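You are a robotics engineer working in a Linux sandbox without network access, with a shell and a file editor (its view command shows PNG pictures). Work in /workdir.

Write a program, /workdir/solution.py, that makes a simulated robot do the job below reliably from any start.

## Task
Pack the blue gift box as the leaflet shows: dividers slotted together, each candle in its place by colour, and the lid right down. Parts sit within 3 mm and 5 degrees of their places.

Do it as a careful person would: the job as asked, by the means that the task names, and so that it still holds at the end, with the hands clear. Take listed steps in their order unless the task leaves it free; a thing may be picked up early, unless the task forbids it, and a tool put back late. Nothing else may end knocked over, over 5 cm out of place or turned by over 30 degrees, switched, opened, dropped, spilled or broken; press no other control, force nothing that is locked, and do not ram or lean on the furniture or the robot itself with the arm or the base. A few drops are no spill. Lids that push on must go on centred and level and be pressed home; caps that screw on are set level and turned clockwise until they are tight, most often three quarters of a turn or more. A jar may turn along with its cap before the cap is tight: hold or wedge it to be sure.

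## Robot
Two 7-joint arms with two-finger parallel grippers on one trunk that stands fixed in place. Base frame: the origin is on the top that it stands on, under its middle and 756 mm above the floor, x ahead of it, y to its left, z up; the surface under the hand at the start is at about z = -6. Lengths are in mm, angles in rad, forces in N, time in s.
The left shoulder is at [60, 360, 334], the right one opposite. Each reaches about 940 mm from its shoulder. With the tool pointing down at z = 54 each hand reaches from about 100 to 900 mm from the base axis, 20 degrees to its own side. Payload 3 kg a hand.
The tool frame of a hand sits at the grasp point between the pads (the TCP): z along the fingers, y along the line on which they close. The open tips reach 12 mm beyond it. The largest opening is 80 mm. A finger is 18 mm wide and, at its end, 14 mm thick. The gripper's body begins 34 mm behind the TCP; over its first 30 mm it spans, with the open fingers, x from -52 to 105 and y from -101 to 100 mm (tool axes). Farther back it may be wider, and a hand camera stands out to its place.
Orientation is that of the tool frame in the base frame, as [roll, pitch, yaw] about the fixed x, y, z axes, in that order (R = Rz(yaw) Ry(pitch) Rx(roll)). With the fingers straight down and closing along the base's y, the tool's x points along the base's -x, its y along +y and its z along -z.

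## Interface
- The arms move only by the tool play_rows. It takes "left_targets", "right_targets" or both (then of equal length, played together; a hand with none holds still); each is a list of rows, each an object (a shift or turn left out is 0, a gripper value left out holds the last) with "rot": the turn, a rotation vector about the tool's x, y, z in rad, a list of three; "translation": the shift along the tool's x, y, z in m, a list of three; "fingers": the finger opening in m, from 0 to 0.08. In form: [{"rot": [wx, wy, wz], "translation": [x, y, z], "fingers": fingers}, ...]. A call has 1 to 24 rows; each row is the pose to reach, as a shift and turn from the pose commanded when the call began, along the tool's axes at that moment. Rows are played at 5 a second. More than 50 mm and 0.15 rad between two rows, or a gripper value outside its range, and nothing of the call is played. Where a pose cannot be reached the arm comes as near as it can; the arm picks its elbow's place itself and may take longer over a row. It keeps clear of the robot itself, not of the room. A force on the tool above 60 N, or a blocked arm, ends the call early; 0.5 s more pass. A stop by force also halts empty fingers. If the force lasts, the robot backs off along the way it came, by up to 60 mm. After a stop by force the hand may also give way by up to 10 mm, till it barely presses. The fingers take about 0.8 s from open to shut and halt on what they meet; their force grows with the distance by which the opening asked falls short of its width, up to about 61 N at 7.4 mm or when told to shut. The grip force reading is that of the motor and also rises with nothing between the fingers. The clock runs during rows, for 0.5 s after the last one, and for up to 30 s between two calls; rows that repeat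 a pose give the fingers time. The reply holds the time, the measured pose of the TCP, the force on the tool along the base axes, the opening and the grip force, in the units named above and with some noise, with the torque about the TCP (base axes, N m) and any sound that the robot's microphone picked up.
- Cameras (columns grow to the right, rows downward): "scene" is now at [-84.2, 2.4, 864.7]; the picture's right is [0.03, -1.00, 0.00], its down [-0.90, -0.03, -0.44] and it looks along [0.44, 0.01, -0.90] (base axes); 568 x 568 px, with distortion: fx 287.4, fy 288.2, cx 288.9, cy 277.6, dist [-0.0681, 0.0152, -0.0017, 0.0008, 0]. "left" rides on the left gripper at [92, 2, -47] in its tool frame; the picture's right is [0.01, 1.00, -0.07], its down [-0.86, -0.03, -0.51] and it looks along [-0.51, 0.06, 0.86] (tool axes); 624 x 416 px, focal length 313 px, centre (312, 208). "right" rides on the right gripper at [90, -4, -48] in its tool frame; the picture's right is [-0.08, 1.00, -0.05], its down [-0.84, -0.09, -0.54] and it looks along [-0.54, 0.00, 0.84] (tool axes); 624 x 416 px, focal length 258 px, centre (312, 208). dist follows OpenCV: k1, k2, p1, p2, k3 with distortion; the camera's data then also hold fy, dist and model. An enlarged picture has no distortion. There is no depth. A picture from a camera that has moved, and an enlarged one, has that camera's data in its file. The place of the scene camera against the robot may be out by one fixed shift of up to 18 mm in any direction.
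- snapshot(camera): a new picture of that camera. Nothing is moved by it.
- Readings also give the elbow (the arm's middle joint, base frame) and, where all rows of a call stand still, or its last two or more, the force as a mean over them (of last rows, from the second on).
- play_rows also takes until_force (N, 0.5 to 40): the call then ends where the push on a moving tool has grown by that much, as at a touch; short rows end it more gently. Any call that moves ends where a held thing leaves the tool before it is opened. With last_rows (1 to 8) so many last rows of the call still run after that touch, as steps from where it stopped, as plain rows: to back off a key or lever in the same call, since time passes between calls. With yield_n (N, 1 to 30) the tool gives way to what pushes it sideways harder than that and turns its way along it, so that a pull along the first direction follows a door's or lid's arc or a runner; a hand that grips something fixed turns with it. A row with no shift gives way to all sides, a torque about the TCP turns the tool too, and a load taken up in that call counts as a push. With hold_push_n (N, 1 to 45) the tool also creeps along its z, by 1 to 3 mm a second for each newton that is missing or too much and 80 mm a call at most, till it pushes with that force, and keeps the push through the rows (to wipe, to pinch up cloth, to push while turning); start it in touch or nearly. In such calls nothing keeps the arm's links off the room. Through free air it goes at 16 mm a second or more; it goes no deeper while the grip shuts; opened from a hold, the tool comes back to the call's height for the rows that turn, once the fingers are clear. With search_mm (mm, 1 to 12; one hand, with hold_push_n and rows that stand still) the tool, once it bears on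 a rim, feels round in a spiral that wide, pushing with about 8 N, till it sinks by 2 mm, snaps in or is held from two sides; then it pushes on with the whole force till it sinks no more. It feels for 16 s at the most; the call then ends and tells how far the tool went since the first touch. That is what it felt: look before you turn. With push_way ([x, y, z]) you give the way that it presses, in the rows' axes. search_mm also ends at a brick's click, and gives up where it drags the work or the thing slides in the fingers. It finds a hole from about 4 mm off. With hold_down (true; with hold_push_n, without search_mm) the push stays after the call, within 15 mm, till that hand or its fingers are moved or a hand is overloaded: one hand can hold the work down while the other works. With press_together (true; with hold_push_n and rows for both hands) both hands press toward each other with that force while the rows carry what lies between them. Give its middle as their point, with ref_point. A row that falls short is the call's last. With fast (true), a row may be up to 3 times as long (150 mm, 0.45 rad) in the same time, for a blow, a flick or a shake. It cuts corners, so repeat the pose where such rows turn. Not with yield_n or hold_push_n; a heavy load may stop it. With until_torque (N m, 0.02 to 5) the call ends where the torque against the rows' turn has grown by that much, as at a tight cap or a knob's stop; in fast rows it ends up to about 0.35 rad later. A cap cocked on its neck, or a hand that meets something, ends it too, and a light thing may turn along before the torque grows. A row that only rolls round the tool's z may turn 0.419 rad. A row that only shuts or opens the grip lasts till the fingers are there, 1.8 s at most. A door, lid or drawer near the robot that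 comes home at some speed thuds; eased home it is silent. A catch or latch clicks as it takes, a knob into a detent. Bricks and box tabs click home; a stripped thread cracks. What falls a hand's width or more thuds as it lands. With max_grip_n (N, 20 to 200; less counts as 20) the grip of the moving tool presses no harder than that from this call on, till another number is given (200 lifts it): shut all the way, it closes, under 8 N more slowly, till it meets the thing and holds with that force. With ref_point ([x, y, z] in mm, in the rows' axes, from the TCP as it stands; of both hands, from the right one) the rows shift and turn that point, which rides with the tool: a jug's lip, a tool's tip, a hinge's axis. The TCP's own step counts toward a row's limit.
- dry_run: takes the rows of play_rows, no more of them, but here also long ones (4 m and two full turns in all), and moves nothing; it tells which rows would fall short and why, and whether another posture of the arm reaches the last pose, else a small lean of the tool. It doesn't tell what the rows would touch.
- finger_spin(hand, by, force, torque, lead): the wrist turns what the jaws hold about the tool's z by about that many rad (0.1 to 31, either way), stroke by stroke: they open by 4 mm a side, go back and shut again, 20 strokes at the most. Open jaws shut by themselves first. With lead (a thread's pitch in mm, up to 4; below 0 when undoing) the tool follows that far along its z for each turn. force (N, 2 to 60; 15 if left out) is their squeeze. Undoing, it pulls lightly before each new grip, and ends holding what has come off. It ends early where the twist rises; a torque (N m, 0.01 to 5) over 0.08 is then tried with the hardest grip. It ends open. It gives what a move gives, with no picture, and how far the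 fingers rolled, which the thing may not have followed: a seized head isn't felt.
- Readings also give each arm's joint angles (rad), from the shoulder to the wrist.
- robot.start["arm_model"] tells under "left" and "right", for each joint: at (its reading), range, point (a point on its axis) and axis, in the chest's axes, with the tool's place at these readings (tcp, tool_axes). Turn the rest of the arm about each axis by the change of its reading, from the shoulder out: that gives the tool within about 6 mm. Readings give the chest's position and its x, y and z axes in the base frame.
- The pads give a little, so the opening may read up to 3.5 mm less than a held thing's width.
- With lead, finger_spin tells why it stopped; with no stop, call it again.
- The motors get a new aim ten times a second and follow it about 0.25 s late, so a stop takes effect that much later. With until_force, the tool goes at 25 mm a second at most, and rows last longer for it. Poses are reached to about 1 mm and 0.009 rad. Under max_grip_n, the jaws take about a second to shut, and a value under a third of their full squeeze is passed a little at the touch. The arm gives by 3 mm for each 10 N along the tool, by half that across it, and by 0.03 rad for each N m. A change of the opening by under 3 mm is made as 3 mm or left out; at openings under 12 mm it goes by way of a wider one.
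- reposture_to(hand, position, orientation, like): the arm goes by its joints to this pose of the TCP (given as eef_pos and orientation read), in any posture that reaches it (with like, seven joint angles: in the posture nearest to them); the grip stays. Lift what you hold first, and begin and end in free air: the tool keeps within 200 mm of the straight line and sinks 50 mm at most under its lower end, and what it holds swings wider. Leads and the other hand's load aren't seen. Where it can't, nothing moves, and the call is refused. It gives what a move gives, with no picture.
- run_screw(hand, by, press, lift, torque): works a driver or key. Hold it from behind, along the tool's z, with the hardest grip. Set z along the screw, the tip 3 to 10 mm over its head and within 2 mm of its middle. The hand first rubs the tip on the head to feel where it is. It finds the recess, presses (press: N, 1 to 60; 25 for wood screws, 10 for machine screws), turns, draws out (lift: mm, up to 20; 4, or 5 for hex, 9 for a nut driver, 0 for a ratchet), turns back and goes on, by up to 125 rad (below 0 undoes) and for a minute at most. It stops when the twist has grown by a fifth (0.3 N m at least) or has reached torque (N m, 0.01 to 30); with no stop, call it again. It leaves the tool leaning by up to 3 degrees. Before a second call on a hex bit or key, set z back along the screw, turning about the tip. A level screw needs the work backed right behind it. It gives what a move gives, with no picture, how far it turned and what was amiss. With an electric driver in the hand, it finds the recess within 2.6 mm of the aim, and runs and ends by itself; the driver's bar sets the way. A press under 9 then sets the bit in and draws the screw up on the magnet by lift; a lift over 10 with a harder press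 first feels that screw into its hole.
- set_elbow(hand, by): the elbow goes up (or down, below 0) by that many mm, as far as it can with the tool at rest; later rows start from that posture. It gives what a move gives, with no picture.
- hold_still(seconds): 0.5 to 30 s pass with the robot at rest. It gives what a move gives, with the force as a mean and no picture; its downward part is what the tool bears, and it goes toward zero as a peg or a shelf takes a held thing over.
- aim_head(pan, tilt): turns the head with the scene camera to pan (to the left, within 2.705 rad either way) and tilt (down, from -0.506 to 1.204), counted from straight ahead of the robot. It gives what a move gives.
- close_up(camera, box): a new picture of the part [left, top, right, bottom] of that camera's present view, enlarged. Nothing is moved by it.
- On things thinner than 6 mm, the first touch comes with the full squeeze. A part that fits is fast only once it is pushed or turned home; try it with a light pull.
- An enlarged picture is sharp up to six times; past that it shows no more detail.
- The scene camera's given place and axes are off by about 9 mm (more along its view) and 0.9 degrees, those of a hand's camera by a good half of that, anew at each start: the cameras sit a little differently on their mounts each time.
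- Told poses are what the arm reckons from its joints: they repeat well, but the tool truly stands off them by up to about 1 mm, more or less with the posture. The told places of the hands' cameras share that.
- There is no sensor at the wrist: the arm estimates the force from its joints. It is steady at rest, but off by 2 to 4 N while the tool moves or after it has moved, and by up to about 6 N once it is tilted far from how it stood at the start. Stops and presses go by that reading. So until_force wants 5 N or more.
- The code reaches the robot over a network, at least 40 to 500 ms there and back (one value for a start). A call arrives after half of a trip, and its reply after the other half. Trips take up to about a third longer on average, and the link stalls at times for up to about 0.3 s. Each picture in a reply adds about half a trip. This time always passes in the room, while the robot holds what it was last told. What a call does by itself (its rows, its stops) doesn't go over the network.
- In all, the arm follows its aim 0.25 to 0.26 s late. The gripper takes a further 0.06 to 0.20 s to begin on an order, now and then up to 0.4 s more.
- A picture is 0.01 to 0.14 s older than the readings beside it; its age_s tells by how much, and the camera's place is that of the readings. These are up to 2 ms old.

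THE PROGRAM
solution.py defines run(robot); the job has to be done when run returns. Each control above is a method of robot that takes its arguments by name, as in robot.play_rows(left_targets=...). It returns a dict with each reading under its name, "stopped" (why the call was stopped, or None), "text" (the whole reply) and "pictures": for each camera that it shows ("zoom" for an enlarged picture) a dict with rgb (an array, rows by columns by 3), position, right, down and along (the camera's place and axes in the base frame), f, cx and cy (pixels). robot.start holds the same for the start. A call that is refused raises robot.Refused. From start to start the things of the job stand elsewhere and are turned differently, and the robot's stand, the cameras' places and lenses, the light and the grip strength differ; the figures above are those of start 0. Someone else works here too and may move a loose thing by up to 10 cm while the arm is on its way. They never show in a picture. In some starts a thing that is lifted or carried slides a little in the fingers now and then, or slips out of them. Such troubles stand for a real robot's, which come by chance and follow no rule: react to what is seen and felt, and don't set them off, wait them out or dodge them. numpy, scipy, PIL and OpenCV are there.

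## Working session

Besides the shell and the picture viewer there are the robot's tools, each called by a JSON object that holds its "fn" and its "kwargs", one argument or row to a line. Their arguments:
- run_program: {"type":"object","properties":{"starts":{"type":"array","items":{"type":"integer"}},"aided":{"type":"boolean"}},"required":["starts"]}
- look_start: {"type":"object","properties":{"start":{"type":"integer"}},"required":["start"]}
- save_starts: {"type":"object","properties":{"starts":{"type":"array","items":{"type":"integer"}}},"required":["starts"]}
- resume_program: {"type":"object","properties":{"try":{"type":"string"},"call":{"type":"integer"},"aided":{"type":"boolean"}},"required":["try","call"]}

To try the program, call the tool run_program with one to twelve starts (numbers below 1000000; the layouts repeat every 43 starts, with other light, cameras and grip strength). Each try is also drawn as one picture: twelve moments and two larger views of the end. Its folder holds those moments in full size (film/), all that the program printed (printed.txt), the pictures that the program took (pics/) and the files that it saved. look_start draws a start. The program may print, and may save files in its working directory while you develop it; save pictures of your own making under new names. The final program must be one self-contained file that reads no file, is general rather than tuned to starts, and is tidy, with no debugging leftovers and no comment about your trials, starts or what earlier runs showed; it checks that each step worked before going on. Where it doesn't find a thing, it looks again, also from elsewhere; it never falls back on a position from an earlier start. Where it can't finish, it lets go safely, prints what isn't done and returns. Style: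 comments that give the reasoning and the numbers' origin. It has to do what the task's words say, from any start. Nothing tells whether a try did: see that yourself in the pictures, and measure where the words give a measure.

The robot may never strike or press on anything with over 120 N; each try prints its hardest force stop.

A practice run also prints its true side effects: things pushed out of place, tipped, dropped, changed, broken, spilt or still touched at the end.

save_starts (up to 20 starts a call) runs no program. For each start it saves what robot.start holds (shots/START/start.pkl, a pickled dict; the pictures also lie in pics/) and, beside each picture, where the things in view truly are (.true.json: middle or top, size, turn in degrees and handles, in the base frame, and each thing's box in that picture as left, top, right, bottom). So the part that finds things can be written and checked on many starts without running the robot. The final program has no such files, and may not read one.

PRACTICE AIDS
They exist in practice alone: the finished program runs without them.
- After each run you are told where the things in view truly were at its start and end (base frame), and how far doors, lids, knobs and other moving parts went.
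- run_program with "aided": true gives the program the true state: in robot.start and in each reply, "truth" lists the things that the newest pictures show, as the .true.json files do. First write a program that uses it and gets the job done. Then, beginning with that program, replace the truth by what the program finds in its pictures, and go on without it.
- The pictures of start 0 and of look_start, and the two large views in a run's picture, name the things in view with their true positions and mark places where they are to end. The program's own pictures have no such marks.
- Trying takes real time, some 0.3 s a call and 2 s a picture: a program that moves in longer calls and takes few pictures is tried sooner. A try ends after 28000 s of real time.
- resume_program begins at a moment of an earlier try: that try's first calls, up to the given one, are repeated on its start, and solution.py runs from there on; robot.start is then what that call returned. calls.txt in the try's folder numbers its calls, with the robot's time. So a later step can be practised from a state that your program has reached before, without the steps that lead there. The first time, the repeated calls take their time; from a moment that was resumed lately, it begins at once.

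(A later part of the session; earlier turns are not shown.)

```bash
cd /workdir && sed -n 380,740p dev/p6_job.py
```

```text
                seen += bench.sight_box(arm.name)
        if seen and bench.sight_box("scene"):
            bench.find_outline()
        if seen < 5:
            bench.box.trust = bench.leaflet.trust = 0.0
            bench.sightings = []  # the box may have been moved
            raise Trouble(f"the {arm.name} camera didn't see enough of the box")

    def read_leaflet(self):
        """Reads the candles' places with the head's camera, or failing that with a hand's."""
        bench = self.bench
        middle, yaw = carry(bench.leaflet.frame @ SHEET, [0, 148, 0]), yaw_of(bench.leaflet.frame) - np.pi / 2
        colours = bench.read_leaflet("scene")
        for distance in (340, 420):
            camera = not colours and self.send_camera(middle, lambda arm: [
                arm.looking(middle, yaw + more, distance, tilt) for more in (0, -0.5, 0.5, -1, 1) for tilt in (0, 0.25)])
            if camera:
                colours = bench.read_leaflet(camera)
        if not colours:
            raise Trouble("the leaflet couldn't be read")
        return colours

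    def prepare(self):
        """Calibrates the cameras, finds the things and lists the leaflet's steps."""
        bench = self.bench
        for arm in self.arms:
            if arm not in self.calibrated:
                if not (bench.box.trust and bench.leaflet.trust):
                    self.search(lambda: bench.box.trust)
                if not bench.box.trust:
                    raise Trouble("the box wasn't found")
                self.calibrate(arm)
                self.calibrated.append(arm)
                self.park(arm)
        for thing in bench.known(bench.box):
            thing.trust = 0.0  # they were placed by cameras that weren't yet calibrated
        self.search(lambda: all(thing.trust for thing in bench.things if thing.shape not in DIVIDERS))
        for thing in (bench.rack, bench.lid, bench.leaflet):
            if not thing.trust:
                raise Trouble(f"the {thing.shape.name} wasn't found")
        colours = self.read_leaflet()
        bench.fill_rack()
        bench.find_board()
        for arm in self.arms:
            view = bench.look("scene", list(itertools.product(*bench.half(arm.side).T, [bench.height])))
            for thing in bench.known(bench.box, bench.leaflet):
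                if not thing.holder and arm.side * thing.middle[1] > 0:
                    bench.refit(view, thing, 4)
        self.missing = {thing for thing in bench.things if not thing.trust}
        cells = itertools.product((0.5, -0.5), (-1, 0, 1))
        self.steps = [Step(2, LONG, 0, 0, FLOOR), *(Step(3, SHORT, x, 0, FLOOR, np.pi / 2) for x in (-0.5, 0.5)),
                      *(Step(4, CANDLES[colour], x, y, FLOOR) for colour, (y, x) in zip(colours, cells)),
                      Step(5, LID, 0, 0, LEDGE)]

    # Taking

    def sight(self, arm, part, whole):
        """Measures a part with the camera of the hand that is coming for it; in a whole picture,
        its neighbours too. Returns how far it is from where it was thought to be."""
        bench, before = self.bench, part.corners
        thing = part.holder or part
        view = bench.look(arm.name, None if whole else margin(thing.corners, 12))
        if not (thing.edge_on(view.eye) or bench.refit(view, thing, 10 if whole else 4)):
            bench.lose(thing)
            return np.inf
        if whole:
            for other in bench.known(thing, bench.leaflet):
                if not other.holder and np.linalg.norm(other.middle - part.middle) < 160:
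                    bench.refit(view, other, 8)
            bench.review(view, around(part.middle, 150))
        return np.linalg.norm(part.corners - before, axis=1).max()

    def take(self, part, reach):
        """Picks a part up and lifts it to carrying height."""
        arm, bench = reach.arm, self.bench
        grip = inv(part.frame) @ reach.frame @ reach.grip.tool
        arm.fingers(reach.opening)
        with arm.trying(part.frame @ grip):
            self.go(arm, backed(part.frame @ grip, HOVER), reach.posture)
        # The first look corrects the scene camera's guess, the second shows whether it has been moved since.
        for whole, allowed, nearer in ((True, 20, 40), (False, 6, 25)):
            with arm.trying(part.frame @ grip):
                if self.sight(arm, part, whole) > allowed:
                    raise Trouble(f"the {part.shape.name} isn't where it was")
            tool = part.frame @ grip
            with arm.trying(tool):
                if arm.hand_room(tool, bench.solids(part), reach.opening) < -1:
                    raise Trouble(f"there is no room for that grip on the {part.shape.name}")
                if not arm.reaches(tool):
                    raise Trouble(f"the {arm.name} arm can't reach the {part.shape.name} that way")
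                arm.creep(backed(tool, nearer))
        with arm.trying(tool):
            arm.creep(tool)
            if part.shape in DIVIDERS and reach.grip.width > 2:  # its edges are caught only right at the ground
                arm.line(backed(tool, -8), 1, until_force=6)
            arm.fingers(0, max_grip_n=reach.grip.force)
            arm.take_hold(part, reach.grip.width)
        arm.lift(bench.height + CARRY)

    def hand_over(self, give, take):
        """The other hand takes the part over in the air. The first lets go only when that holds."""
        bench, giver, taker, part = self.bench, give.arm, take.arm, give.arm.part
        grip = inv(give.frame) @ take.frame @ take.grip.tool
        self.go(giver, give.frame @ giver.grip, give.posture)
        taker.fingers(take.opening)
        taker.travel(backed(give.frame @ grip, HOVER), take.posture, bench.solids())
        cameras = [taker.name, giver.name] + ["scene"] * (part.shape in DIVIDERS)  # the hands see a divider edge-on
        try:
            for nearer in (40, 25):
                self.measure_held(giver, cameras, part)
                taker.creep(backed(part.frame @ grip, nearer))
            taker.creep(part.frame @ grip)
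            taker.fingers(0, max_grip_n=take.grip.force)
            if not taker.grips(take.grip.width):
                raise Trouble(f"the {taker.name} hand missed the {part.shape.name}")
        except Trouble:
            taker.fingers(take.opening)
            taker.line(backed(give.frame @ grip, HOVER), 10)
            raise
        giver.let_go(give.opening, backed)
        taker.take_hold(part, take.grip.width)

    # Putting down

    def post_watch(self, part, put, keep_off=NO_SPHERES):
        """Sends the idle hand to where its camera sees the part go in, from low down and across
        the working hand's own line of sight. Under the lid only the box's sides show, so there
        it looks at a corner. Returns whether it got there."""
        bench, watcher = self.bench, put.arm.other
        frame = raised(put.frame, 45)
        worker = carry_spheres(frame @ put.grip.tool, hand_spheres(put.opening, put.arm.mount))
        spots, hiders = carry(Thing(part.shape, frame).scaled, part.shape.rows[::3, :3]), bench.hiders(part)

        def worth(tool):
            eye = (tool @ watcher.mount)[:3, 3]
            axes = frame[:3, :2] if part.shape is LID else (frame @ put.grip.tool)[:3, 1:2]
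            across = abs(unit(eye - frame[:3, 3]) @ axes).min()
            hidden = screened(worker, spots, eye) | cuts(hiders, spots, eye - spots)
            return min(0.7, across) * (1 - hidden.mean()) - np.linalg.norm((tool - watcher.tool)[:3, 3]) / 3000

        stands = (330, -0.5), (380, -0.35), (430, -0.5), (270, -0.4), (340, -0.15)  # distance and tilt
        tools = [watcher.looking(bench.box.middle + 30 * Z, -watcher.side * yaw, *stand)
                 for stand in stands for yaw in np.arange(-0.2, 3.4, 0.25)]
        return self.go_to_any(watcher, sorted(tools, key=worth, reverse=True), np.r_[keep_off, put.arm.body(put.posture)])

    def look_at(self, cameras, *things):
        return [self.bench.look(camera, margin(np.vstack([thing.corners for thing in things]), 12)) for camera in cameras]

    def measure_held(self, arm, cameras, *in_view):
        """Measures how the part sits in the fingers: it can slide and swivel between their faces,
        a heavy candle even until it hangs. If it has moved by much, the plan for it is void."""
        arm.check_hold()
        part, pinch, before = arm.part, arm.tool, arm.part.corners
        if isinstance(part.shape, Candle):  # the pads touch it abreast of its axis
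            pinch[:3, 3] = carry(part.frame, Z * np.clip(arm.grip[2, 3], 5, WAX - 5))
        notch = 10 / np.linalg.norm(before - pinch[:3, 3], axis=1).max()  # edges are sought 5 mm either way
        slips = [(side, swivel, drop) for side, swivel in ((0, 0), (0, notch), (0, -notch), (6, 0), (-6, 0)) for drop in (0, 5, -4)]
        slips += [(0, way * swivel, 0) for swivel in np.arange(2 * notch, 1.9, notch) for way in (1, -1)]
        guesses = [raised(pinch, -drop) @ shift(side, 0, 0) @ turn(Y * swivel) @ inv(pinch) @ part.frame for side, swivel, drop in slips]
        if self.bench.measure(self.look_at(cameras, *in_view), part, guesses, pinch, [3, 0.7, 3, 0.01, 0.1, 0.01]) < GONE:
            raise Trouble(f"it doesn't show how the {part.shape.name} sits in the fingers")
        arm.grip = inv(part.frame) @ arm.tool
        if np.linalg.norm(part.corners - before, axis=1).max() > 15:
            raise Trouble(f"the {part.shape.name} has shifted in the fingers")

    def lower(self, arm, frame, force, firmer=0):
        """Lowers the held part toward a frame, and returns how many mm it stays short. A stop by
        force makes the hand give way, so the last 4 mm are a plain push, against the arm's own
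        spring of 0.3 mm for each newton."""
        arm.check_hold()
        home = raised(arm.aim, (frame - arm.part.frame)[2, 3])
        if not arm.line(raised(home, 4), 2, until_force=8 + firmer):
            arm.line(raised(home, -0.3 * (force + firmer)), 1.5)
        arm.check_hold()
        return (arm.part.frame - frame)[2, 3]

    def insert(self, put):
        """Brings the held part over its seat, lines it up by sight and pushes it home: a little
        more firmly at each new try."""
        arm, part, box = put.arm, put.arm.part, self.bench.box
        seat = inv(box.frame) @ put.frame
        step = min(self.due(), key=lambda step: np.linalg.norm((step.seat - seat)[:3, 3]))
        self.go(arm, raised(put.frame @ arm.grip, CARRY - seat[2, 3]), put.posture)
        arm.check_hold()
        cameras = arm.name, arm.other.name if self.post_watch(part, put) else "scene"
        depth = RIM * part.scale - seat[2, 3]
        for height in (45, 24) if part.shape is LID else (30, 5):  # a lower lid would shade the box's rim
            arm.creep(raised(box.frame @ seat @ arm.grip, depth + height))
            self.measure_held(arm, cameras, part, box)
        # The lid has half a millimetre of play on the lip; the other parts have funnels or 3 mm.
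        arm.settle(raised(box.frame @ seat @ arm.grip, depth + 4), 0.25 if part.shape is LID else 0.5)
        force = 25 if part.shape is LID else 7 if part.shape in DIVIDERS else 2
        self.insertions[part] += 1
        if self.lower(arm, box.frame @ seat, force, 4 * min(3, self.insertions[part] - 1)) > 3:
            raise Trouble(f"the {part.shape.name} caught on an edge")
        arm.let_go(put.opening)
        step.part, part.holder = part, box
        step.checked = self.miss(step, self.look_at(cameras, part, box)) < 0.7
        if [step.shape for step in self.due()] == [LID]:
            step.checked = False  # all candles get a close look before the lid hides them

    def miss(self, step, views):
        """How far a step's part is seen to be off its seat, as a share of the task's 3 mm and
        5 degrees; upward only 2 mm count as right down. Infinite if it doesn't show there."""
        part, box = step.part, self.bench.box
        if self.bench.measure(views, part, [box.frame @ step.seat, part.frame], shift(*part.middle), [2, 2, 2, 0.03, 0.03, 0.05]) < GONE:
            return np.inf
        seat = box.frame @ step.seat
        off = part.middle - Thing(part.shape, seat).middle
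        turned = min(Rotation.from_matrix((inv(seat) @ part.frame @ likenesses(part.shape))[:, :3, :3]).magnitude())
        if isinstance(part.shape, Candle):
            turned = np.hypot(*part.frame[:2, 2])
        return max(np.hypot(*off[:2]) / 3, off[2] / 2, np.degrees(turned) / 5)

    def inspect(self, picture):
        """Looks closely at the parts of one of the leaflet's pictures. One that is near the limit
        is packed anew; after that, the measurement's own error of some 0.5 mm is allowed for."""
        views = self.look_round(self.bench.box, 30)
        for step in self.steps:
            if step.picture == picture and step.part:
                part, miss = step.part, self.miss(step, views)
                step.checked = miss < 0.7 + 0.15 * min(3, self.insertions[part])
                if not step.checked:
                    print(f"Setback: the {part.shape.name} doesn't sit right.")
                    step.part, part.holder, part.trust = None, None, LIKELY * np.isfinite(miss)

    def set_down(self, arm):
        """Sets the held part down in a clearing, and lets go where it is felt to touch."""
        part = arm.part
        put = Planner(self.bench, part, []).rest(arm)
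        with arm.trying(put.frame @ arm.grip):
            self.go(arm, raised(put.frame @ arm.grip, HOVER), put.posture)
            if not arm.reaches(put.frame @ arm.grip):
                raise Trouble(f"the {arm.name} arm can't reach the bench there")
            self.lower(arm, put.frame, 2)
        arm.let_go(put.opening)
        part.frame = put.frame

    # The whole

    def due(self):
        """The open steps of the leaflet's earliest picture that has any."""
        steps = [step for step in self.steps if not step.part]
        return [step for step in steps if step.picture == steps[0].picture]

    def seats(self, part):
        return [self.bench.box.frame @ step.seat for step in self.due() if step.shape is part.shape]

    def leave_if_seated(self, part):
        """A part that has slipped right into its seat is only inspected. The lid has to be pressed."""
        box = self.bench.box
        for step in self.due():
            if step.shape is part.shape is not LID and np.linalg.norm((part.frame - box.frame @ step.seat)[:3, 3]) < 8:
                step.part, part.holder = part, box

    def choose(self):
        """The part to pack next. The middle cells are filled first, while the fingers have room
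        there. Lying parts come late, when their neighbours are gone, and a stubborn one waits."""
        def rank(part):
            outer = min(abs(step.seat[0, 3]) for step in self.due() if step.shape is part.shape)
            return self.fetches[part] // 3, not part.trust, not part.upright, outer, part.middle[1] < 0, -part.middle[0]

        return min((thing for thing in self.bench.things if thing.holder is not self.bench.box and self.seats(thing)), key=rank)

    def fetch(self):
        """Takes a part that is due, and returns the arm that holds it."""
        part = self.choose()
        self.fetches[part] += 1
        if not (part.holder or part).trust:
            self.find(part.holder or part)
        if not part.holder and (self.fetches[part] > 1 or not part.upright) and not self.examine(part):
            raise Trouble(f"the {part.shape.name} isn't where it was")
        take, put = Planner(self.bench, part, self.seats(part)).fetch()
        if not take:
            raise Trouble(f"no grip on the {part.shape.name} is within reach")
        if put:
            self.post_watch(part, put, take.arm.body(take.posture))
        self.take(part, take)
        return take.arm

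    def deliver(self, arm):
        """Packs the held part. If its grip doesn't allow that, or has failed twice, it goes to the
        other hand, or failing that is set down for a new grip."""
        planner = Planner(self.bench, arm.part, self.seats(arm.part))
        arm.tries += 1
        if put := arm.tries <= 2 and planner.put(arm, Grip(0, arm.grip, arm.width), planner.seats, 0, 12):
            with arm.trying(put.frame @ arm.grip):
                self.insert(put)
        elif reaches := arm.tries <= 4 and planner.exchange(arm):
            with arm.other.trying(reaches[1].frame @ reaches[1].grip.tool):
                self.hand_over(*reaches)
            self.deliver(arm.other)
        else:
            self.set_down(arm)

    def advance(self):
        """Does the next thing. Whatever is lost is sought first, or the arms might run into it."""
        if not self.steps:
            return self.prepare()
        for thing in self.bench.things:
            if thing.trust:
                self.missing.discard(thing)
            elif thing is self.bench.box or thing not in self.missing:
                self.find(thing)
                self.leave_if_seated(thing)
        for arm in self.arms:
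            if arm.part:
                return self.deliver(arm)
        for step in self.steps:
            if step.part and not step.checked:
                return self.inspect(step.picture)
        return self.deliver(self.fetch())

    def recover(self):
        """After a setback: notes what has left the fingers, and brings the hands into free air."""
        for arm in self.arms:
            with contextlib.suppress(Trouble):
                if arm.part:
                    arm.lift(self.bench.height + CARRY)
            with contextlib.suppress(Trouble):
                if not arm.part and arm.tool[2, 3] < self.bench.height + CARRY:
                    arm.fingers(min(80, arm.gap + 12))
                    arm.line(backed(arm.aim, HOVER), 10)

    def finish(self):
        """Puts down what a hand still holds, takes the hands away and reports."""
        for arm in self.arms * 3:
            if arm.part:
                with contextlib.suppress(Trouble):
                    self.set_down(arm)
                self.recover()
        with contextlib.suppress(Trouble):
            self.park_both()
        undone = [step.shape.name for step in self.steps if not step.checked]
        if undone or not self.steps:
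            print(f"Not done: {', '.join(undone) or 'nothing is packed'}.")
        else:
            print("Done: the box is packed and shut.")

    def work(self):
        for arm in self.arms:
            with contextlib.suppress(Trouble):
                self.withdraw(arm)
        most, rounds = 0, 0
        while rounds < TRIES and not (self.steps and all(step.checked for step in self.steps)):
            try:
                self.advance()
            except Trouble as trouble:
                print(f"Setback: {trouble}.")
                self.recover()
            done = sum(step.checked for step in self.steps)
            most, rounds = max(most, done), 0 if done > most else rounds + 1
        self.finish()


def run(robot):
    Packer(robot).work()
```

```bash
cd /workdir && cat dev/p4_parts.py; cat dev/p2_arm.py
```

```text
# ------------------------------------------------------------------- parts
# The sizes are those of a set whose box is 148.5 mm long, measured from pictures. A set may be
# some percent larger or smaller; its scale is measured on the box. Each part's frame has its
# origin under its middle, x along its length and z up.

BOARD = 10.8                           # thickness of the two boards on the bench
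FLOOR, LEDGE, RIM = 2.3, 20.8, 34.1    # heights in the box; the lid comes down on the ledge
PITCH = 46.8                           # from one cell of the box to the next
CARD = 30.9                            # height of a divider, which is 2 mm thick
WAX_RADIUS, WAX = 19.5, 48.3           # a candle's radius and its height without the wick
LID_TOP = 43.4


class Shape:
    """What a kind of thing looks like. It is sought with its foot `level` mm over the bench,
    tipped over by one of the `tips` and turned by any angle between the two `turns`. Its `marks`
    are thin lines that tell its top from its foot."""

    def __init__(self, name, solids, bounds, edges, patches, count=1, level=0, tips=(0,), turns=(0, np.pi), marks=()):
        self.name, self.solids, self.rows, self.patches = name, solids, np.vstack(edges), patches
        self.count, self.level, self.tips, self.turns, self.marks = count, level, tips, turns, marks
        self.low, self.high = np.array(bounds, float)
        self.hull = block(*bounds)
        self.corners = np.array(list(itertools.product(*zip(*bounds))), float)
        self.radius = np.linalg.norm(self.high - self.low) / 2

    def edges(self, eye):
        return self.rows

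    def tipped(self, angle):
        """Its pose when tipped over sideways, with its lowest point and its middle at the origin."""
        corners = carry(turn(X * angle), self.corners * Thing.set_scale)
        return shift(*-corners.mean(0)[:2], -corners[:, 2].min()) @ turn(X * angle)

    def upended(self):
        """The move that swaps its top and its foot."""
        return shift(0, 0, self.high[2] * Thing.set_scale) @ turn(X * np.pi)


class Thing:
    """A shape at a pose. `trust` is the support that it had when last seen, nought if it is lost.
    A thing in the rack, in the box or in a hand has that as its `holder`."""
    set_scale = 1.0

    def __init__(self, shape, frame=np.eye(4)):
        self.shape, self.frame = shape, frame
        self.trust, self.holder = 0.0, None
        self.lodged = False  # whether its height was measured, so that it need not rest on the ground

    @property
    def scale(self):
        return 1.0 if self.shape is LEAFLET else self.set_scale

    @property
    def scaled(self):
        return self.frame * ([self.scale] * 3 + [1])

    @property
    def middle(self):
        return self.corners.mean(0)

    @property
    def corners(self):
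        return carry(self.scaled, self.shape.corners)

    @property
    def solids(self):
        return moved(self.frame, [planes * [1, 1, 1, self.scale] for planes in self.shape.solids])

    @property
    def spheres(self):
        """Spheres over it, in its own frame."""
        low, high = self.shape.low * self.scale, self.shape.high * self.scale
        radius = max(8, min(high - low) / 2)
        rows = [np.linspace(min(a + radius, (a + b) / 2), max(b - radius, (a + b) / 2), int(np.ceil((b - a) / radius / 1.5)))
                for a, b in zip(low, high)]
        return spheres(*rows, radius * 1.15)

    @property
    def foot(self):
        return carry(self.scaled, self.shape.rows[:, :3] if isinstance(self.shape, Candle) else self.shape.corners)[:, 2].min()

    @property
    def upright(self):
        return self.frame[2, 2] > 0.8

    @property
    def hull(self):
        return self.shape.hull * [1, 1, 1, self.scale] @ inv(self.frame)

    def edge_on(self, eye):
        """Whether it is a divider whose face hardly shows from there."""
        return self.shape in DIVIDERS and abs(self.frame[:3, 1] @ unit(eye - self.middle)) < 0.3

    def edges(self, eye):
        """Its edges in its own frame. A loose divider may lie on wood, so any step counts there."""
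        rows = self.shape.edges(carry(np.linalg.inv(self.scaled), eye))
        return rows * ([1] * 9 + [0] * 3 + [1]) if self.shape in DIVIDERS and not self.holder else rows


def make_box():
    """A blue tray with a cream liner that stands out of it as a lip, bevelled at its top."""
    x, y, lip_x, lip_y, bevel, top_x, top_y, in_x, in_y = 74.25, 50.87, 71.4, 48.05, 32.3, 71.0, 47.6, 69.1, 45.7
    walls = [block([in_x, -y, 0], [x, y, LEDGE]), block([in_x, -top_y, 0], [top_x + 0.1, top_y, RIM]),
             block([-x, in_y, 0], [x, y, LEDGE]), block([-top_x, in_y, 0], [top_x, top_y + 0.1, RIM]),
             block([64.5, -4.5, 0], [in_x, 4.5, RIM])]  # the pair of ribs that guides the long divider
    return Shape("box", [block([-x, -y, 0], [x, y, FLOOR])] + walls + moved(turn(Z * np.pi), walls),
                 ([-x, -y, 0], [x, y, RIM]),
                 [loop(x, y, 0, 1, 1, BLUE, True), loop(x, y, LEDGE, 1, -1, BLUE, True),
                  mirrored(edge([x, y, 0], [x, y, LEDGE], [-1, -1, 0], BLUE, True)),
                  loop(lip_x, lip_y, LEDGE, 1, 1, LIGHT), loop(lip_x, lip_y, bevel, 1, 1, LIGHT),
                  loop(top_x, top_y, RIM, 1, 0, LIGHT), loop(in_x, in_y, RIM, -1, 0, LIGHT),
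                  loop(in_x, in_y, FLOOR, 1, 0, LIGHT)], {})


def make_lid():
    """Blue, with a crossed yellow ribbon 16 mm wide and a bow along its length."""
    x, y, top, ribbon = 74.25, 50.8, LID_TOP, 8
    return Shape("lid", [block([-x, -y, 0], [x, y, top]), block([-44, -9, top], [44, 9, top + 20])],
                 ([-x, -y, 0], [x, y, top]),
                 [loop(x, y, 0, 1, 1, BLUE, True), loop(x, y, top, 1, -1, BLUE, True),
                  mirrored(edge([x, y, 0], [x, y, top], [-1, -1, 0], BLUE, True),
                           edge([46, ribbon, top], [x, ribbon, top], -Y, YELLOW),
                           edge([ribbon, 11, top], [ribbon, y, top], -X, YELLOW),
                           edge([x, ribbon, 0], [x, ribbon, top], -Y, YELLOW),
                           edge([ribbon, y, 0], [ribbon, y, top], -X, YELLOW))],
                 {"blue": list(itertools.product([-45, 45], [-32, 32], [top]))}, level=BOARD)


def make_divider(name, count, half, slot):
    """A card with cut corners. The long one has two slots from above, `slot` mm from its middle;
    the short one has one from below. Each slot goes half way."""
    brown = YELLOW / 2 + RED / 2
    low, high = (CARD / 2, CARD - 3) if slot else (3, CARD / 2)
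    stretches = {CARD: [(0, slot - 4), (slot + 4, half - 3)] if slot else [(0, half - 3)],
                 0: [(0 if slot else 4, half - 3)]}
    edges = [edge([half, 1, 3], [half, 1, CARD - 3], [-1, -1, 0], brown, True, 2)]
    edges += [edge([a, 1, z], [b, 1, z], [0, -1, -1 if z else 1], brown, True)
              for z, spans in stretches.items() for a, b in spans]
    edges += [edge([x, 0, z], [x, 0.2, z], [-1, 0, np.sign(CARD / 2 - z)], brown, True, 0.1)  # corners, seen edge-on
              for x, z in ((half, 3), (half - 3, 0), (half, CARD - 3), (half - 3, CARD))]
    edges += [edge([slot + side * 1.3, 1, low], [slot + side * 1.3, 1, high], [side, -1, 0], brown, True)
              for side in ((-1, 1) if slot else (1,))]
    return Shape(name, [block([-half, -1, 0], [half, 1, CARD])], ([-half, -1, 0], [half, 1, CARD]),
                 [mirrored(*edges)], {"brown": list(itertools.product([-35, -12, 12, 35], [0], [20]))},
                 count, BOARD, (0, np.pi / 2),
                 marks=[np.linspace([x, y, low + 2], [x, y, high - 2], 5) for x in {slot, -slot} for y in (1, -1)])


def make_rack():
    """The block in whose three grooves the dividers stand, on the near half of a dark board."""
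    bounds = [-82, -58, 0], [82, 58, 11.3]
    return Shape("rack", [block(*bounds), block([-128, -177, -BOARD], [128, 100, 0])], bounds,
                 [loop(82, 58, 11.3, 1, 0, LIGHT + RED)],
                 {"brown": list(itertools.product([-65, 65], [-45, -20, 20], [11.3]))}, level=BOARD)


def make_board():
    """The pale wooden board that the lid lies on. Its sides may each be a tenth longer or shorter."""
    return Shape("board", [], ([-136, -133, 0], [136, 133, BOARD]), [loop(136, 133, BOARD, 1, 0, RED / 2, spacing=8)], {})


class Candle(Shape):
    def __init__(self, colour, tone):
        self.tone = tone
        angles = np.arange(36) * np.pi / 18
        out = np.c_[np.cos(angles), np.sin(angles), 0 * angles]
        rings = [np.c_[out * WAX_RADIUS + Z * z, np.cross(Z, out), -out, np.zeros((36, 4))] for z in (0.8, WAX)]
        super().__init__(f"{colour} candle", [drum(WAX_RADIUS - 0.35, 0.8, WAX), drum(1, WAX, WAX + 6)],
                         ([-WAX_RADIUS, -WAX_RADIUS, 0], [WAX_RADIUS, WAX_RADIUS, WAX]), rings,
                         {colour: [(0, y, z) for y in (-7, 7) for z in (10, 27, 44)]},
                         2, BOARD / 2, (0, np.pi / 2), marks=[np.outer(WAX + np.arange(2.5, 6.6), Z)])
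        self.hull = drum(WAX_RADIUS, 0, WAX)

    def edges(self, eye):
        """Its two rims, and the two lines along which the eye's sight grazes its side."""
        bearing, half = np.arctan2(eye[1], eye[0]), np.arccos(WAX_RADIUS / max(np.hypot(*eye[:2]), WAX_RADIUS))
        sides = [WAX_RADIUS * np.array([np.cos(a), np.sin(a), 0]) for a in (bearing - half, bearing + half)]
        rings = self.rows.copy()
        side_shows = ((eye - rings[:, :3]) * rings[:, 6:9]).sum(1) < 0
        end_shows = (eye[2] - rings[:, 2]) * (rings[:, 2] - WAX / 2) > 0
        rings[side_shows != end_shows, 9:12] = self.tone
        rings[:, 8] = np.sign(WAX / 2 - rings[:, 2])
        return np.vstack([rings] + [edge(side + 2 * Z, side + (WAX - 2) * Z, -side, self.tone) for side in sides])


# The leaflet is an A3 sheet on an easel. SHEET takes its own frame (x to the right from its
# middle, y up from its lower edge) into that of the easel, whose base is 193 mm deep.
SHEET = shift(0, -100, 11) @ turn(X * np.radians(58.7))


def make_leaflet():
    easel = np.r_[block([-210, -100, 0], [210, 96, 264]), moved(SHEET, [np.array([[0, 0, 1, 0]])])[0]]
    shape = Shape("leaflet", [easel], ([-210, -100, 0], [210, 96, 266]),
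                  [carry_edges(SHEET @ shift(0, 148.5, 0), loop(210, 148.5, 0, 1, 0, LIGHT, spacing=10)),
                   carry_edges(SHEET @ shift(124, 63, 0), loop(68, 46.5, 0, 1, 0, -LIGHT, spacing=10))],
                  {"blue": carry(SHEET, [[85, 40, 0], [160, 40, 0], [85, 92, 0], [160, 92, 0], [-70, 55, 0], [-10, 42, 0]]),
                   "white": carry(SHEET, [[100, 282, 0], [180, 282, 0], [-165, 232, 0]])},
                  turns=(-np.pi / 2 - 0.8, -np.pi / 2 + 0.8))  # it faces the robot
    shape.hull = easel
    return shape


BOX, LID, RACK, LID_BOARD, LEAFLET = make_box(), make_lid(), make_rack(), make_board(), make_leaflet()
DIVIDERS = LONG, SHORT = make_divider("long divider", 1, 68.35, PITCH / 2), make_divider("short divider", 2, 45.0, 0)
CANDLES = {"purple": Candle("purple", PURPLE), "yellow": Candle("yellow", YELLOW), "cream": Candle("cream", ANY)}
GROOVES = 43.3, 0.0, -43.3  # where the long divider and the two short ones stand across the rack


# ------------------------------------------------------------------ motion

NO_SPHERES = np.zeros((0, 4))
HOVER = 75       # how far short of a grip the hand stops to look: the part then fills its picture
ELBOW_ROOM = 45  # between the two arms: the robot stops an arm some 30 mm short of the other
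POLE = np.r_[spheres([-20], [0], range(0, 900, 60), 50), spheres([40], [0], [0], 40)]  # carries the head


def hand_spheres(gap, mount, camera_radius=21):
    """Spheres over fingers, gripper body, camera and flange, in the tool frame. The sizes are
    those of the robot's description; the body's slim waist is measured from pictures."""
    inner = gap / 2
    both = lambda *ys: [side * (inner + y) for side in (-1, 1) for y in ys]
    camera = mount[:3, 3] - 14 * Z
    return np.r_[spheres([-6, 0, 6], both(3, 11), [-3, 9], 3.3),
                 spheres([-4, 4], both(15), [-14], 6), spheres([-4, 4], both(18), [-26], 7),
                 spheres([0], np.linspace(-82, 82, 11), [-55], 22),
                 spheres([0], np.linspace(-72, 72, 5), [-76], 32),
                 spheres([-41], [-7, 7], [-48, -64], 13),
                 [(*camera, camera_radius), (60, 0, -75, 18), (0, 0, -130, 50), (0, 0, -180, 55), (0, 0, -235, 55)],
                 spheres([0], [-55, 55], [-128], 35)]


class Arm:
    """One arm: its readings, its camera's mount, and moves that keep clear of known things."""

    def __init__(self, rig, name):
        self.rig, self.name = rig, name
        start = rig.readings
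        self.side = 1 if name == "left" else -1
        self.chain = Chain(start["arm_model"][name],
                           pose(np.array(start["chest axes"]).T, start["chest position"]))
        self.aim = self.tool
        self.mount = inv(self.tool) @ told_pose(start["pictures"][name])
        self.part = self.grip = self.width = None  # what it holds, the tool's pose on that, the width there
        self.tries = 0                             # how often it has tried to put down what it holds
        self.failures = []                         # tool poses at which something went wrong
        self.bulk = np.array([ball for ball in hand_spheres(0, self.mount) if ball[3] > 24 or ball[0] > 70])
        x, y, _ = self.chain.point[0]
        self.column = np.r_[spheres([x], [y], range(70, 300, 35), 60), spheres([x - 20, x - 80], [y], [10], 92)]
        self.guard = drum(105, 25, 400) @ shift(-x, -y, 0)  # round the column: the robot lets no hand in

    def read(self, what):
        return np.array(self.rig.readings[f"{self.name}_{what}"])

    @property
    def tool(self):
        return pose(Rotation.from_euler("xyz", self.read("orientation")).as_matrix(), self.read("eef_pos"))

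    @property
    def gap(self):
        return float(self.read("finger_gap"))

    @property
    def other(self):
        return self.rig.arms["left" if self.name == "right" else "right"]

    @property
    def load(self):
        """Spheres over what the hand carries, in the tool frame."""
        return carry_spheres(inv(self.grip), self.part.spheres) if self.part else NO_SPHERES

    def body(self, posture=None, gap=None):
        """Spheres over links and hand, as the arm stands now or in a given posture."""
        tools, centres, radii = self.chain.links(self.read("joint angles") if posture is None else posture)
        hand = hand_spheres(self.gap if gap is None else gap, self.mount)
        return np.r_[np.c_[centres[0], radii], carry_spheres(self.tool if posture is None else tools[0], hand)]

    def looking(self, point, yaw, distance, tilt=0.0):
        """The tool pose that has a point in the middle of the hand camera's picture."""
        attitude = turn(Z * yaw) @ DOWN @ turn(Y * tilt)
        return shift(*(point - carry(attitude @ self.mount, [0, 0, distance]))) @ attitude

    def hand_room(self, tools, solids, gap):
        """The hand's clearance at tool poses from things and, with its load, from the robot's fixed
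        parts. The robot's own guard takes the camera to be smaller than it is."""
        hand, guarded, load = hand_spheres(gap, self.mount), hand_spheres(gap, self.mount, 15), self.load
        return np.min([clearance(*swept(tools, hand), solids), sphere_gap(*swept(tools, np.r_[hand, load]), POLE),
                       clearance(*swept(tools, np.r_[guarded, load]), [self.guard, self.other.guard])], axis=0)

    def link_room(self, postures, solids, beside):
        """The links' clearance from things, from the robot itself and from `beside` (spheres)."""
        tools, centres, radii = self.chain.links(postures)
        room = np.minimum(clearance(centres[:, 3:], radii[3:], solids + [self.other.guard]),  # the shoulder stays put
                          sphere_gap(centres, radii, np.r_[POLE, beside]) - 10)
        hand, sizes = swept(tools, np.r_[self.bulk, self.load])
        spans = np.linalg.norm(hand[:, :, None] - centres[:, None, :6], axis=-1)  # shoulder and upper arm
        return np.minimum(room, (spans - sizes[:, None] - radii[:6]).min((1, 2)))

    def plan(self, tools, solids, beside=NO_SPHERES):
        """(cost, posture) for the first tool pose, such that the others follow without a change
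        of posture; the cost is infinite where there is none."""
        postures = costs = None
        for tool in tools[::-1]:
            options = self.chain.postures(tool)
            if len(options):
                options = options[self.link_room(options, solids, beside) > 12]
            if not len(options):
                return np.inf, None
            strain = self.chain.strain(options)
            if postures is not None:
                jump = np.linalg.norm(options[:, None] - postures, axis=-1)
                strain = np.maximum(strain, (costs + np.where(jump < 1.2, 2 * jump ** 2, np.inf)).min(1))
            postures, costs = options, strain
        costs = costs + 0.25 * np.linalg.norm(postures - self.read("joint angles"), axis=1)
        return costs.min(), postures[costs.argmin()]

    def route(self, goal, solids):
        """Closely spaced postures from here to the goal: straight through joint space where
        that is free, else by the shortest of many random detours."""
        start, hand = self.read("joint angles"), np.r_[hand_spheres(self.gap, self.mount), self.load]
        beside = np.r_[self.other.body(), carry_spheres(self.other.tool, self.other.load)] + [0, 0, 0, 20]
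        if apart(self.body(goal), beside) + 20 < ELBOW_ROOM - 5:
            raise Blocked(f"the {self.other.name} arm is in the way")

        def room(postures):
            tools = self.chain.forward(postures)[0]
            return np.min([self.link_room(postures, solids, beside), sphere_gap(*swept(tools, hand), beside),
                           clearance(*swept(tools, hand), solids), self.hand_room(tools, [], self.gap)], axis=0)

        ends = np.minimum(room(np.array([start, goal])), 20) - 2
        random = np.random.default_rng(0)
        thirds = np.linspace(start, goal, 4)[1:3]
        bends = random.normal(size=(400, 1, 7)) + 0.5 * random.normal(size=(400, 2, 7))
        detours = np.clip(thirds + bends * np.linspace(0, 0.7, 400)[:, None, None],
                          self.chain.low + 0.06, self.chain.high - 0.06)
        for vias in detours:
            knots = [start, *vias, goal]
            path = np.vstack([np.linspace(a, b, 2 + int(abs(b - a).max() / 0.08))
                              for a, b in zip(knots, knots[1:])])
            # 18 mm are kept, except close to an end that is itself tighter.
            near = np.linalg.norm(path[:, None] - [start, goal], axis=-1)
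            needed = np.minimum(18, (ends + 15 * near).min(1))
            if (room(path[::4]) > needed[::4]).all() and (room(path) > needed).all():
                return path
        raise Blocked(f"no free way for the {self.name} arm")

    def travel(self, tool, posture, solids):
        """Goes through free air by the joints, in legs so short that the robot's own way
        between their ends is the one that was checked."""
        path = self.route(posture, solids)
        tools = self.chain.forward(path)[0]
        tools[-1] = tool
        places = tools[:, :3, 3]

        def off_chord(points):
            return np.linalg.norm(np.cross(points - points[0], unit(points[-1] - points[0])), axis=1).max()

        def one_leg(i, j):
            steps = path[i:j + 1] - path[i]
            bent = np.linalg.norm(steps - np.outer(steps @ unit(steps[-1]), unit(steps[-1])), axis=1).max()
            sinks = min(places[i, 2], places[j, 2]) - places[i:j + 1, 2].min()
            return bent < 0.01 and sinks < 30 and off_chord(places[i:j + 1]) < 140

        i = 0
        while i < len(path) - 1:
            j = next((j for j in range(len(path) - 1, i, -1) if one_leg(i, j)), i + 1)
            while j > i and not self.hop(tools[j], path[j]):
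                j = (i + j) // 2
            if j == i:
                j += 1
                self.glide(tools[j])
            i = j

    def hop(self, tool, posture):
        """One leg by the joints. Returns False where the robot finds no way for it."""
        try:
            reply = self.rig.call("reposture_to", hand=self.name, position=tool[:3, 3].tolist(), like=posture.tolist(),
                                  orientation=Rotation.from_matrix(tool[:3, :3]).as_euler("xyz").tolist())
        except Trouble:
            return False
        self.aim = self.tool if reply["stopped"] else tool
        if reply["stopped"]:
            raise Trouble(f"the {self.name} arm was stopped: {reply['stopped']}")
        return True

    def rows(self, tool, step):
        move = untwist(inv(self.aim) @ tool)
        count = max(np.linalg.norm(move[:3]) / step, np.linalg.norm(move[3:]) / 0.1, 1)
        count = min(24, int(np.ceil(count)))
        return [{"translation": (move[:3] * k / count / 1000).tolist(), "rot": (move[3:] * k / count).tolist()}
                for k in range(1, count + 1)]

    def reaches(self, tool):
        return "fall short" not in self.rig.call("dry_run", **{f"{self.name}_targets": self.rows(tool, 20)})["text"]

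    def line(self, tool, step=20, **options):
        """A straight move of `step` mm a row. Returns why it stopped early, or None."""
        reply = self.rig.call("play_rows", **{f"{self.name}_targets": self.rows(tool, step)}, **options)
        stopped = reply["stopped"] or ("out of reach" if "out of reach" in reply["text"] else None)
        self.aim = self.tool if stopped else tool
        return stopped

    def settle(self, tool, within):
        """Comes down onto a pose until the readings agree with it. The joints stick by about
        0.5 mm against the way they last went, so each try ends going down, as the next move will."""
        aim = tool
        for _ in range(4):
            self.glide(raised(aim, 8))
            self.glide(aim, 3)
            miss = untwist(inv(self.tool) @ tool)
            if max(np.linalg.norm((tool - self.tool)[:2, 3]), 60 * np.linalg.norm(miss[3:])) < within:
                break
            aim = tool @ inv(self.tool) @ aim

    def glide(self, tool, step=20, **options):
        """A straight move through what should be free air."""
        stopped = self.line(tool, step, **options)
        if stopped:
            raise Trouble(f"the {self.name} arm was stopped: {stopped}")

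    def creep(self, tool):
        """The same close to things. It ends at a touch: 9 N is twice what the force reading errs by."""
        self.glide(tool, 4, until_force=9)

    def fingers(self, gap, **options):
        self.rig.call("play_rows", **{f"{self.name}_targets": [{"fingers": gap / 1000}] * 2}, **options)

    @contextlib.contextmanager
    def trying(self, tool):
        """Notes a tool pose at which the enclosed steps fail, so that the next plan differs."""
        try:
            yield
        except Trouble:
            self.failures.append(tool)
            raise

    def failures_near(self, tool):
        return sum(np.linalg.norm(untwist(inv(failed) @ tool) / [25, 25, 25, 0.35, 0.35, 0.35]) < 1 for failed in self.failures)

    def take_hold(self, part, width):
        self.part, self.grip, self.width, self.tries = part, inv(part.frame) @ self.tool, width, 0
        part.holder, part.lodged = self, False
        self.check_hold()

    def grips(self, width):
        """Whether the opening fits a part's width; the pads give by up to 3.5 mm."""
        return max(width / 3, width - 5) < self.gap < width + 3

    def check_hold(self):
        """Brings the held part's pose up to date, or counts it as lost."""
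        part = self.part
        part.frame = self.tool @ inv(self.grip)
        if not self.grips(self.width):
            self.part, part.holder, part.trust = None, None, 0.0
            raise Trouble(f"the {part.shape.name} isn't in the fingers")

    def lift(self, height):
        """Lifts the held part straight up till its foot is at a height, or as far as the arm can."""
        self.check_hold()
        self.line(raised(self.aim, max(0, height - self.part.foot)), 8)
        self.check_hold()

    def let_go(self, opening, way=raised):
        self.fingers(opening)
        self.part.holder, self.part = None, None
        self.line(way(self.aim, HOVER), 10)
        self.fingers(80)


class Rig:
    """The robot: its latest readings, its arms and its cameras."""

    def __init__(self, robot):
        self.robot = robot
        self.readings = dict(robot.start)
        self.lenses = dict(robot.start["pictures"])
        self.arms = {name: Arm(self, name) for name in HANDS}

    def call(self, control, **arguments):
        try:
            reply = getattr(self.robot, control)(**arguments)
        except self.robot.Refused as refusal:
            raise Trouble(f"{control} was refused: {refusal}") from refusal
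        self.readings.update(reply)
        return reply


def told_pose(picture):
    axes = np.array([picture["right"], picture["down"], picture["along"]]).T
    return pose(Rotation.from_matrix(axes).as_matrix(), picture["position"])
```

```bash
cd /workdir && cat dev/fault1.py; cat dev/dbg.py; cat dev/ed.py; grep -n "over_rack" dev/p*.py
```

```text
# dev only: a divider is let fall once, to exercise the recovery
_lift, _hop = Arm.lift, Arm.hop
def _rng(arm): return np.random.default_rng(int(abs(arm.rig.robot.start['left_eef_pos'][0]) * 10))
def _drop(self): self.fingers(self.gap + 12); self.fingers(0)
def _lift2(self, height):
    rng = _rng(self)
    nth, h = rng.integers(*_RANGE), rng.uniform(20, 80)
    _S['lifts'] = _S.get('lifts', -1) + 1
    if _S['lifts'] == nth:
        mode = _MODES[rng.integers(len(_MODES))]
        print('The FAULT', self.part.shape.name, nth, round(h), mode)
        if mode == 'lift': self.line(raised(self.aim, h), 8); _drop(self)
        else: _S['drop'] = 1 if mode == 'box' else h / 100
    _lift(self, height)
Arm.lift = _lift2
_travel = Arm.travel
def _travel2(self, tool, posture, solids):
    if self.part and _S.get('drop'):
        path = self.route(posture, solids); q = path[int(_S.pop('drop') * (len(path) - 1))]
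        _travel(self, self.chain.forward(q)[0][0], q, solids); _drop(self)
        raise Trouble('the held thing left the tool')
    _travel(self, tool, posture, solids)
Arm.travel = _travel2
_due = Packer.advance
def _adv(self):
    if _RANGE[1] <= 3 and self.steps and all(s.checked for s in self.steps[:3]): self.steps = self.steps[:3]; return
    return _due(self)
Packer.advance = _adv
_RANGE, _MODES = (3, 10), ['way', 'box', 'box']


# ======================= development wrapper (not part of the final program)
import pickle as _pk, time as _time, traceback as _tb
np.set_printoptions(precision=2, suppress=True, linewidth=200)
_S = dict(n=0, t=0, truth=[], out=0)
_LOG = open('log.txt', 'w'); _print = print
def print(*a):
    _print(*a, file=_LOG, flush=True)
    if str(a[0]).startswith(('Setback', 'END', 'CRASH', 'TROUBLE', 'Not', 'Done', 'The')) and (_S['out'] < 8 or not str(a[0]).startswith('Setback')):
        _S['out'] += 1; _print('#%d' % _S['n'], *[str(x)[:700 if a[0] == 'CRASH' else 90] for x in a])
def _true(part):
    name = {'box': 'gift box', 'lid': 'gift box lid', 'rack': 'divider board'}.get(part.shape.name, part.shape.name.replace('candle', 'votive'))
    mid = carry(part.scaled, [0, 0, {'lid': 31.9, 'box': 17.05}.get(part.shape.name, 28 if 'candle' in part.shape.name else 15.45)])
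    T = [t for t in _S['truth'] if t['name'] == name and 'centre' in t]
    if not T: return ''
    t = min(T, key=lambda t: np.linalg.norm(mid - t['centre']))
    return ' ERR%s tilt %s' % ((mid - t['centre']).round(1), t.get('tilt'))
class _Rec:
    def __init__(s, robot): s.r, s.start, s.Refused, s.log = robot, robot.start, robot.Refused, []
    def __getattr__(s, name):
        def f(**kw):
            _S['n'] += 1
            try: rep = getattr(s.r, name)(**kw)
            except s.Refused as e:
                s.log.append((name, kw, str(e))); print('#%d REFUSED' % _S['n'], name, e, {k: np.round(v, 2).tolist() for k, v in kw.items() if k in ('position', 'like')}); raise
            s.log.append((name, kw, dict(rep, pictures={c: {k: v for k, v in p.items() if k != 'rgb'} for c, p in rep.get('pictures', {}).items()})))
            _S['t'] = rep.get('time', _S['t'])
            if rep.get('truth'): _S['AIDED'] = 1; _S['truth'] = list(rep['truth'].values()) if isinstance(rep['truth'], dict) else rep['truth']
            extra = [l for l in rep['text'].split('\n') if 'heard' in l]
            if 'zoom' in rep.get('pictures', {}): _S['rgb'] = np.asarray(rep['pictures']['zoom']['rgb'])
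            if (rep.get('stopped') and 'as much as was asked' not in rep['stopped']) or extra: print('#%d' % _S['n'], name, 'STOP', str(rep.get('stopped'))[:110], extra)
            return rep
        return f
def _fmt(a):
    if isinstance(a, Thing): return '%s@%s' % (a.shape.name, a.middle.round())
    if isinstance(a, (Arm, Shape)): return a.name
    if isinstance(a, Reach): return 'R(%s %.1f o%.0f)' % (a.arm.name, a.cost, a.opening)
    if isinstance(a, np.ndarray): return str((untwist(a) * [1, 1, 1, 57.3, 57.3, 57.3]).round(1)) if a.shape == (4, 4) else str(a.round(1)) if a.size < 8 else '.'
    if isinstance(a, (tuple, list)): return '(' + ','.join(map(_fmt, a)) + ')'
    if isinstance(a, float): return '%.2f' % a
    return str(a) if isinstance(a, (str, int, bool, type(None), np.bool_)) else '.'
def _spy(cls, name, after=None, args=True):
    old = getattr(cls, name, None)
    if old is None: return
    def new(self, *a, **k):
        pre = ' '.join(map(_fmt, a)) if args else ''
        try:
            try: r = old(self, *a, **k)
            finally: _flush(getattr(self, 'bench', self))
        except Trouble as e:
            if not getattr(e, 'shown', 0): print('#%d t%.0f %s %s !! %s' % (_S['n'], _S['t'], name, pre, e)); e.shown = 1
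            raise
        print('#%d t%.0f %s %s ->' % (_S['n'], _S['t'], name, pre), after(self, r, *a) if after else _fmt(r))
        return r
    setattr(cls, name, new)
_V = []
_look = Bench.look
def _look2(self, camera, points=None):
    v = _look(self, camera, points); v.n = _S['n']; v.rgb = _S['rgb']; v.camera = camera; _V.append(v); _W.append(v); del _V[:-6]; return v
_W = []
def _flush(bench):
    while _W:
        v = _W.pop(); im = np.ascontiguousarray(v.rgb[..., ::-1])
        cv2.imwrite('r%03d.jpg' % v.n, im, [1, 92])
        for t in bench.known():
            rows = facing_edges(t, v.eye)[1]
            for p in v.project(rows[v.shows(rows[:, :3], bench.hiders(t)), :3]):
                cv2.circle(im, tuple(int(x) for x in np.round(p * 8)), 5, (0, 0, 255), -1, cv2.LINE_AA, 3)
        cv2.imwrite('o%03d.jpg' % v.n, im, [1, 92])
Bench.look = _look2
def _meas(self, r, arm, cameras, *a):
    b = self.bench; part = arm.part
    return '%s box %s grip %s sup %s gap %.1f %s' % (part.shape.name, _fmt(b.box.frame), _fmt(inv(arm.tool) @ part.frame @ turn(Z * (yaw_of(arm.tool @ DOWN) - yaw_of(part.frame))) @ DOWN), _fmt([support([v], t, b.hiders(t)) for t in (b.box, part) for v in _V[-2:]]), arm.gap, cameras[1] + _true(part))
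_spy(Packer, 'measure_held', _meas, False)
def _deg(t): return np.degrees(np.arccos(-(t.frame @ t.grip.tool)[2, 2] * .99999))
def _rch(t): return '%s d%.1f c%.1f(%.0f deg) w%.0f' % (t.arm.name, t.grip.drawback, t.cost, _deg(t), t.grip.width) if t else 'NONE'
def _plan(self, r, *a): return '%s %s' % (_fmt(self.part), ' / '.join(map(_rch, r or [None])))
_spy(Planner, 'fetch', _plan, False); _spy(Planner, 'exchange', _plan, False)
_spy(Packer, 'search', lambda s, r, *a: '; '.join('%s %.2f%s' % (_fmt(t), t.trust, '' if t.frame[2, 2] > .9 else ' LYING') for t in s.bench.things), False)
_spy(Packer, 'calibrate', lambda s, r, arm: '%s scene %s scale %.4f box %s' % (_fmt(s.bench.corrections[arm.name]), _fmt(s.bench.corrections['scene']), Thing.set_scale, _fmt(s.bench.box.frame)))
_spy(Packer, 'sight', lambda s, r, arm, part, *a: _fmt(r) + _true(part))
_spy(Packer, 'miss', lambda s, r, step, views: '%.2f' % r + _true(step.part) + ' sup ' + _fmt([support([v], step.part, s.bench.hiders(step.part)) for v in views]), False)
_locate = Bench.locate
def _locate2(self, views, part):
    if 'AIDED' in _S: _pk.dump(dict(views=[{k: x for k, x in v.__dict__.items() if k != 'log'} for v in views], part=self.things.index(part), things=[(t.frame, t.trust, bool(t.holder)) for t in self.things], scale=Thing.set_scale, height=self.height, board=self.board, truth=_S['truth']), open('loc%03d.pkl' % _S['n'], 'wb'))
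    _locate(self, views, part)
Bench.locate = _locate2
_spy(Bench, 'locate', lambda s, r, views, part: '%d views %s %.2f z-axis %s' % (len(views), _fmt(part), part.trust, part.frame[:3, 2]) + _true(part), False)
for _n in ('set_down', 'hand_over', 'find', 'overview'): _spy(Packer, _n)
_spy(Packer, 'lower', lambda s, r, arm, *a: '%.1f F%s' % (r, arm.read('ft_force')), False)
_spy(Bench, 'find_board', lambda s, r: len(s.board))
_spy(Bench, 'clearings')
_spy(Bench, 'read_leaflet')
_run = run
def run(robot):
    rec = _Rec(robot); t0 = _time.process_time()
    try: _run(rec)
    except Trouble as e: print('TROUBLE', e)
    except Exception: print('CRASH', _tb.format_exc()[-700:])
    finally:
        if type(robot).__name__ != 'Fake': _pk.dump((dict(robot.start), rec.log), open('rec.pkl', 'wb'))
        import resource; print('END calls %d sim %.0f s cpu %.0f s mem %d' % (_S['n'], _S['t'], _time.process_time() - t0, resource.getrusage(0).ru_maxrss // 1024))
_spy(Packer, 'check_groove', lambda s, r, part: '%.2f' % part.trust + _true(part))
def sub(f, *pairs):
    p='/workdir/dev/'+f+'.py'; s=open(p).read()
    for a,b in zip(pairs[::2],pairs[1::2]):
        assert s.count(a)==1,(f,s.count(a),a[:80])
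        s=s.replace(a,b)
    open(p,'w').write(s)
def cut(f,a,b,new):
    p='/workdir/dev/'+f+'.py'; s=open(p).read()
    assert s.count(a)==1,(f,s.count(a),a)
    i=s.index(a); j=s.index(b,i+1) if b else len(s)
    open(p,'w').write(s[:i]+new+s[j:])
dev/p5_bench.py:205:    def over_rack(self, thing):
dev/p5_bench.py:210:        if thing.shape.marks and self.over_rack(thing):
dev/p5_bench.py:328:            if shape in DIVIDERS and self.over_rack(thing):
dev/p6_job.py:353:            elif bench.over_rack(thing):
```

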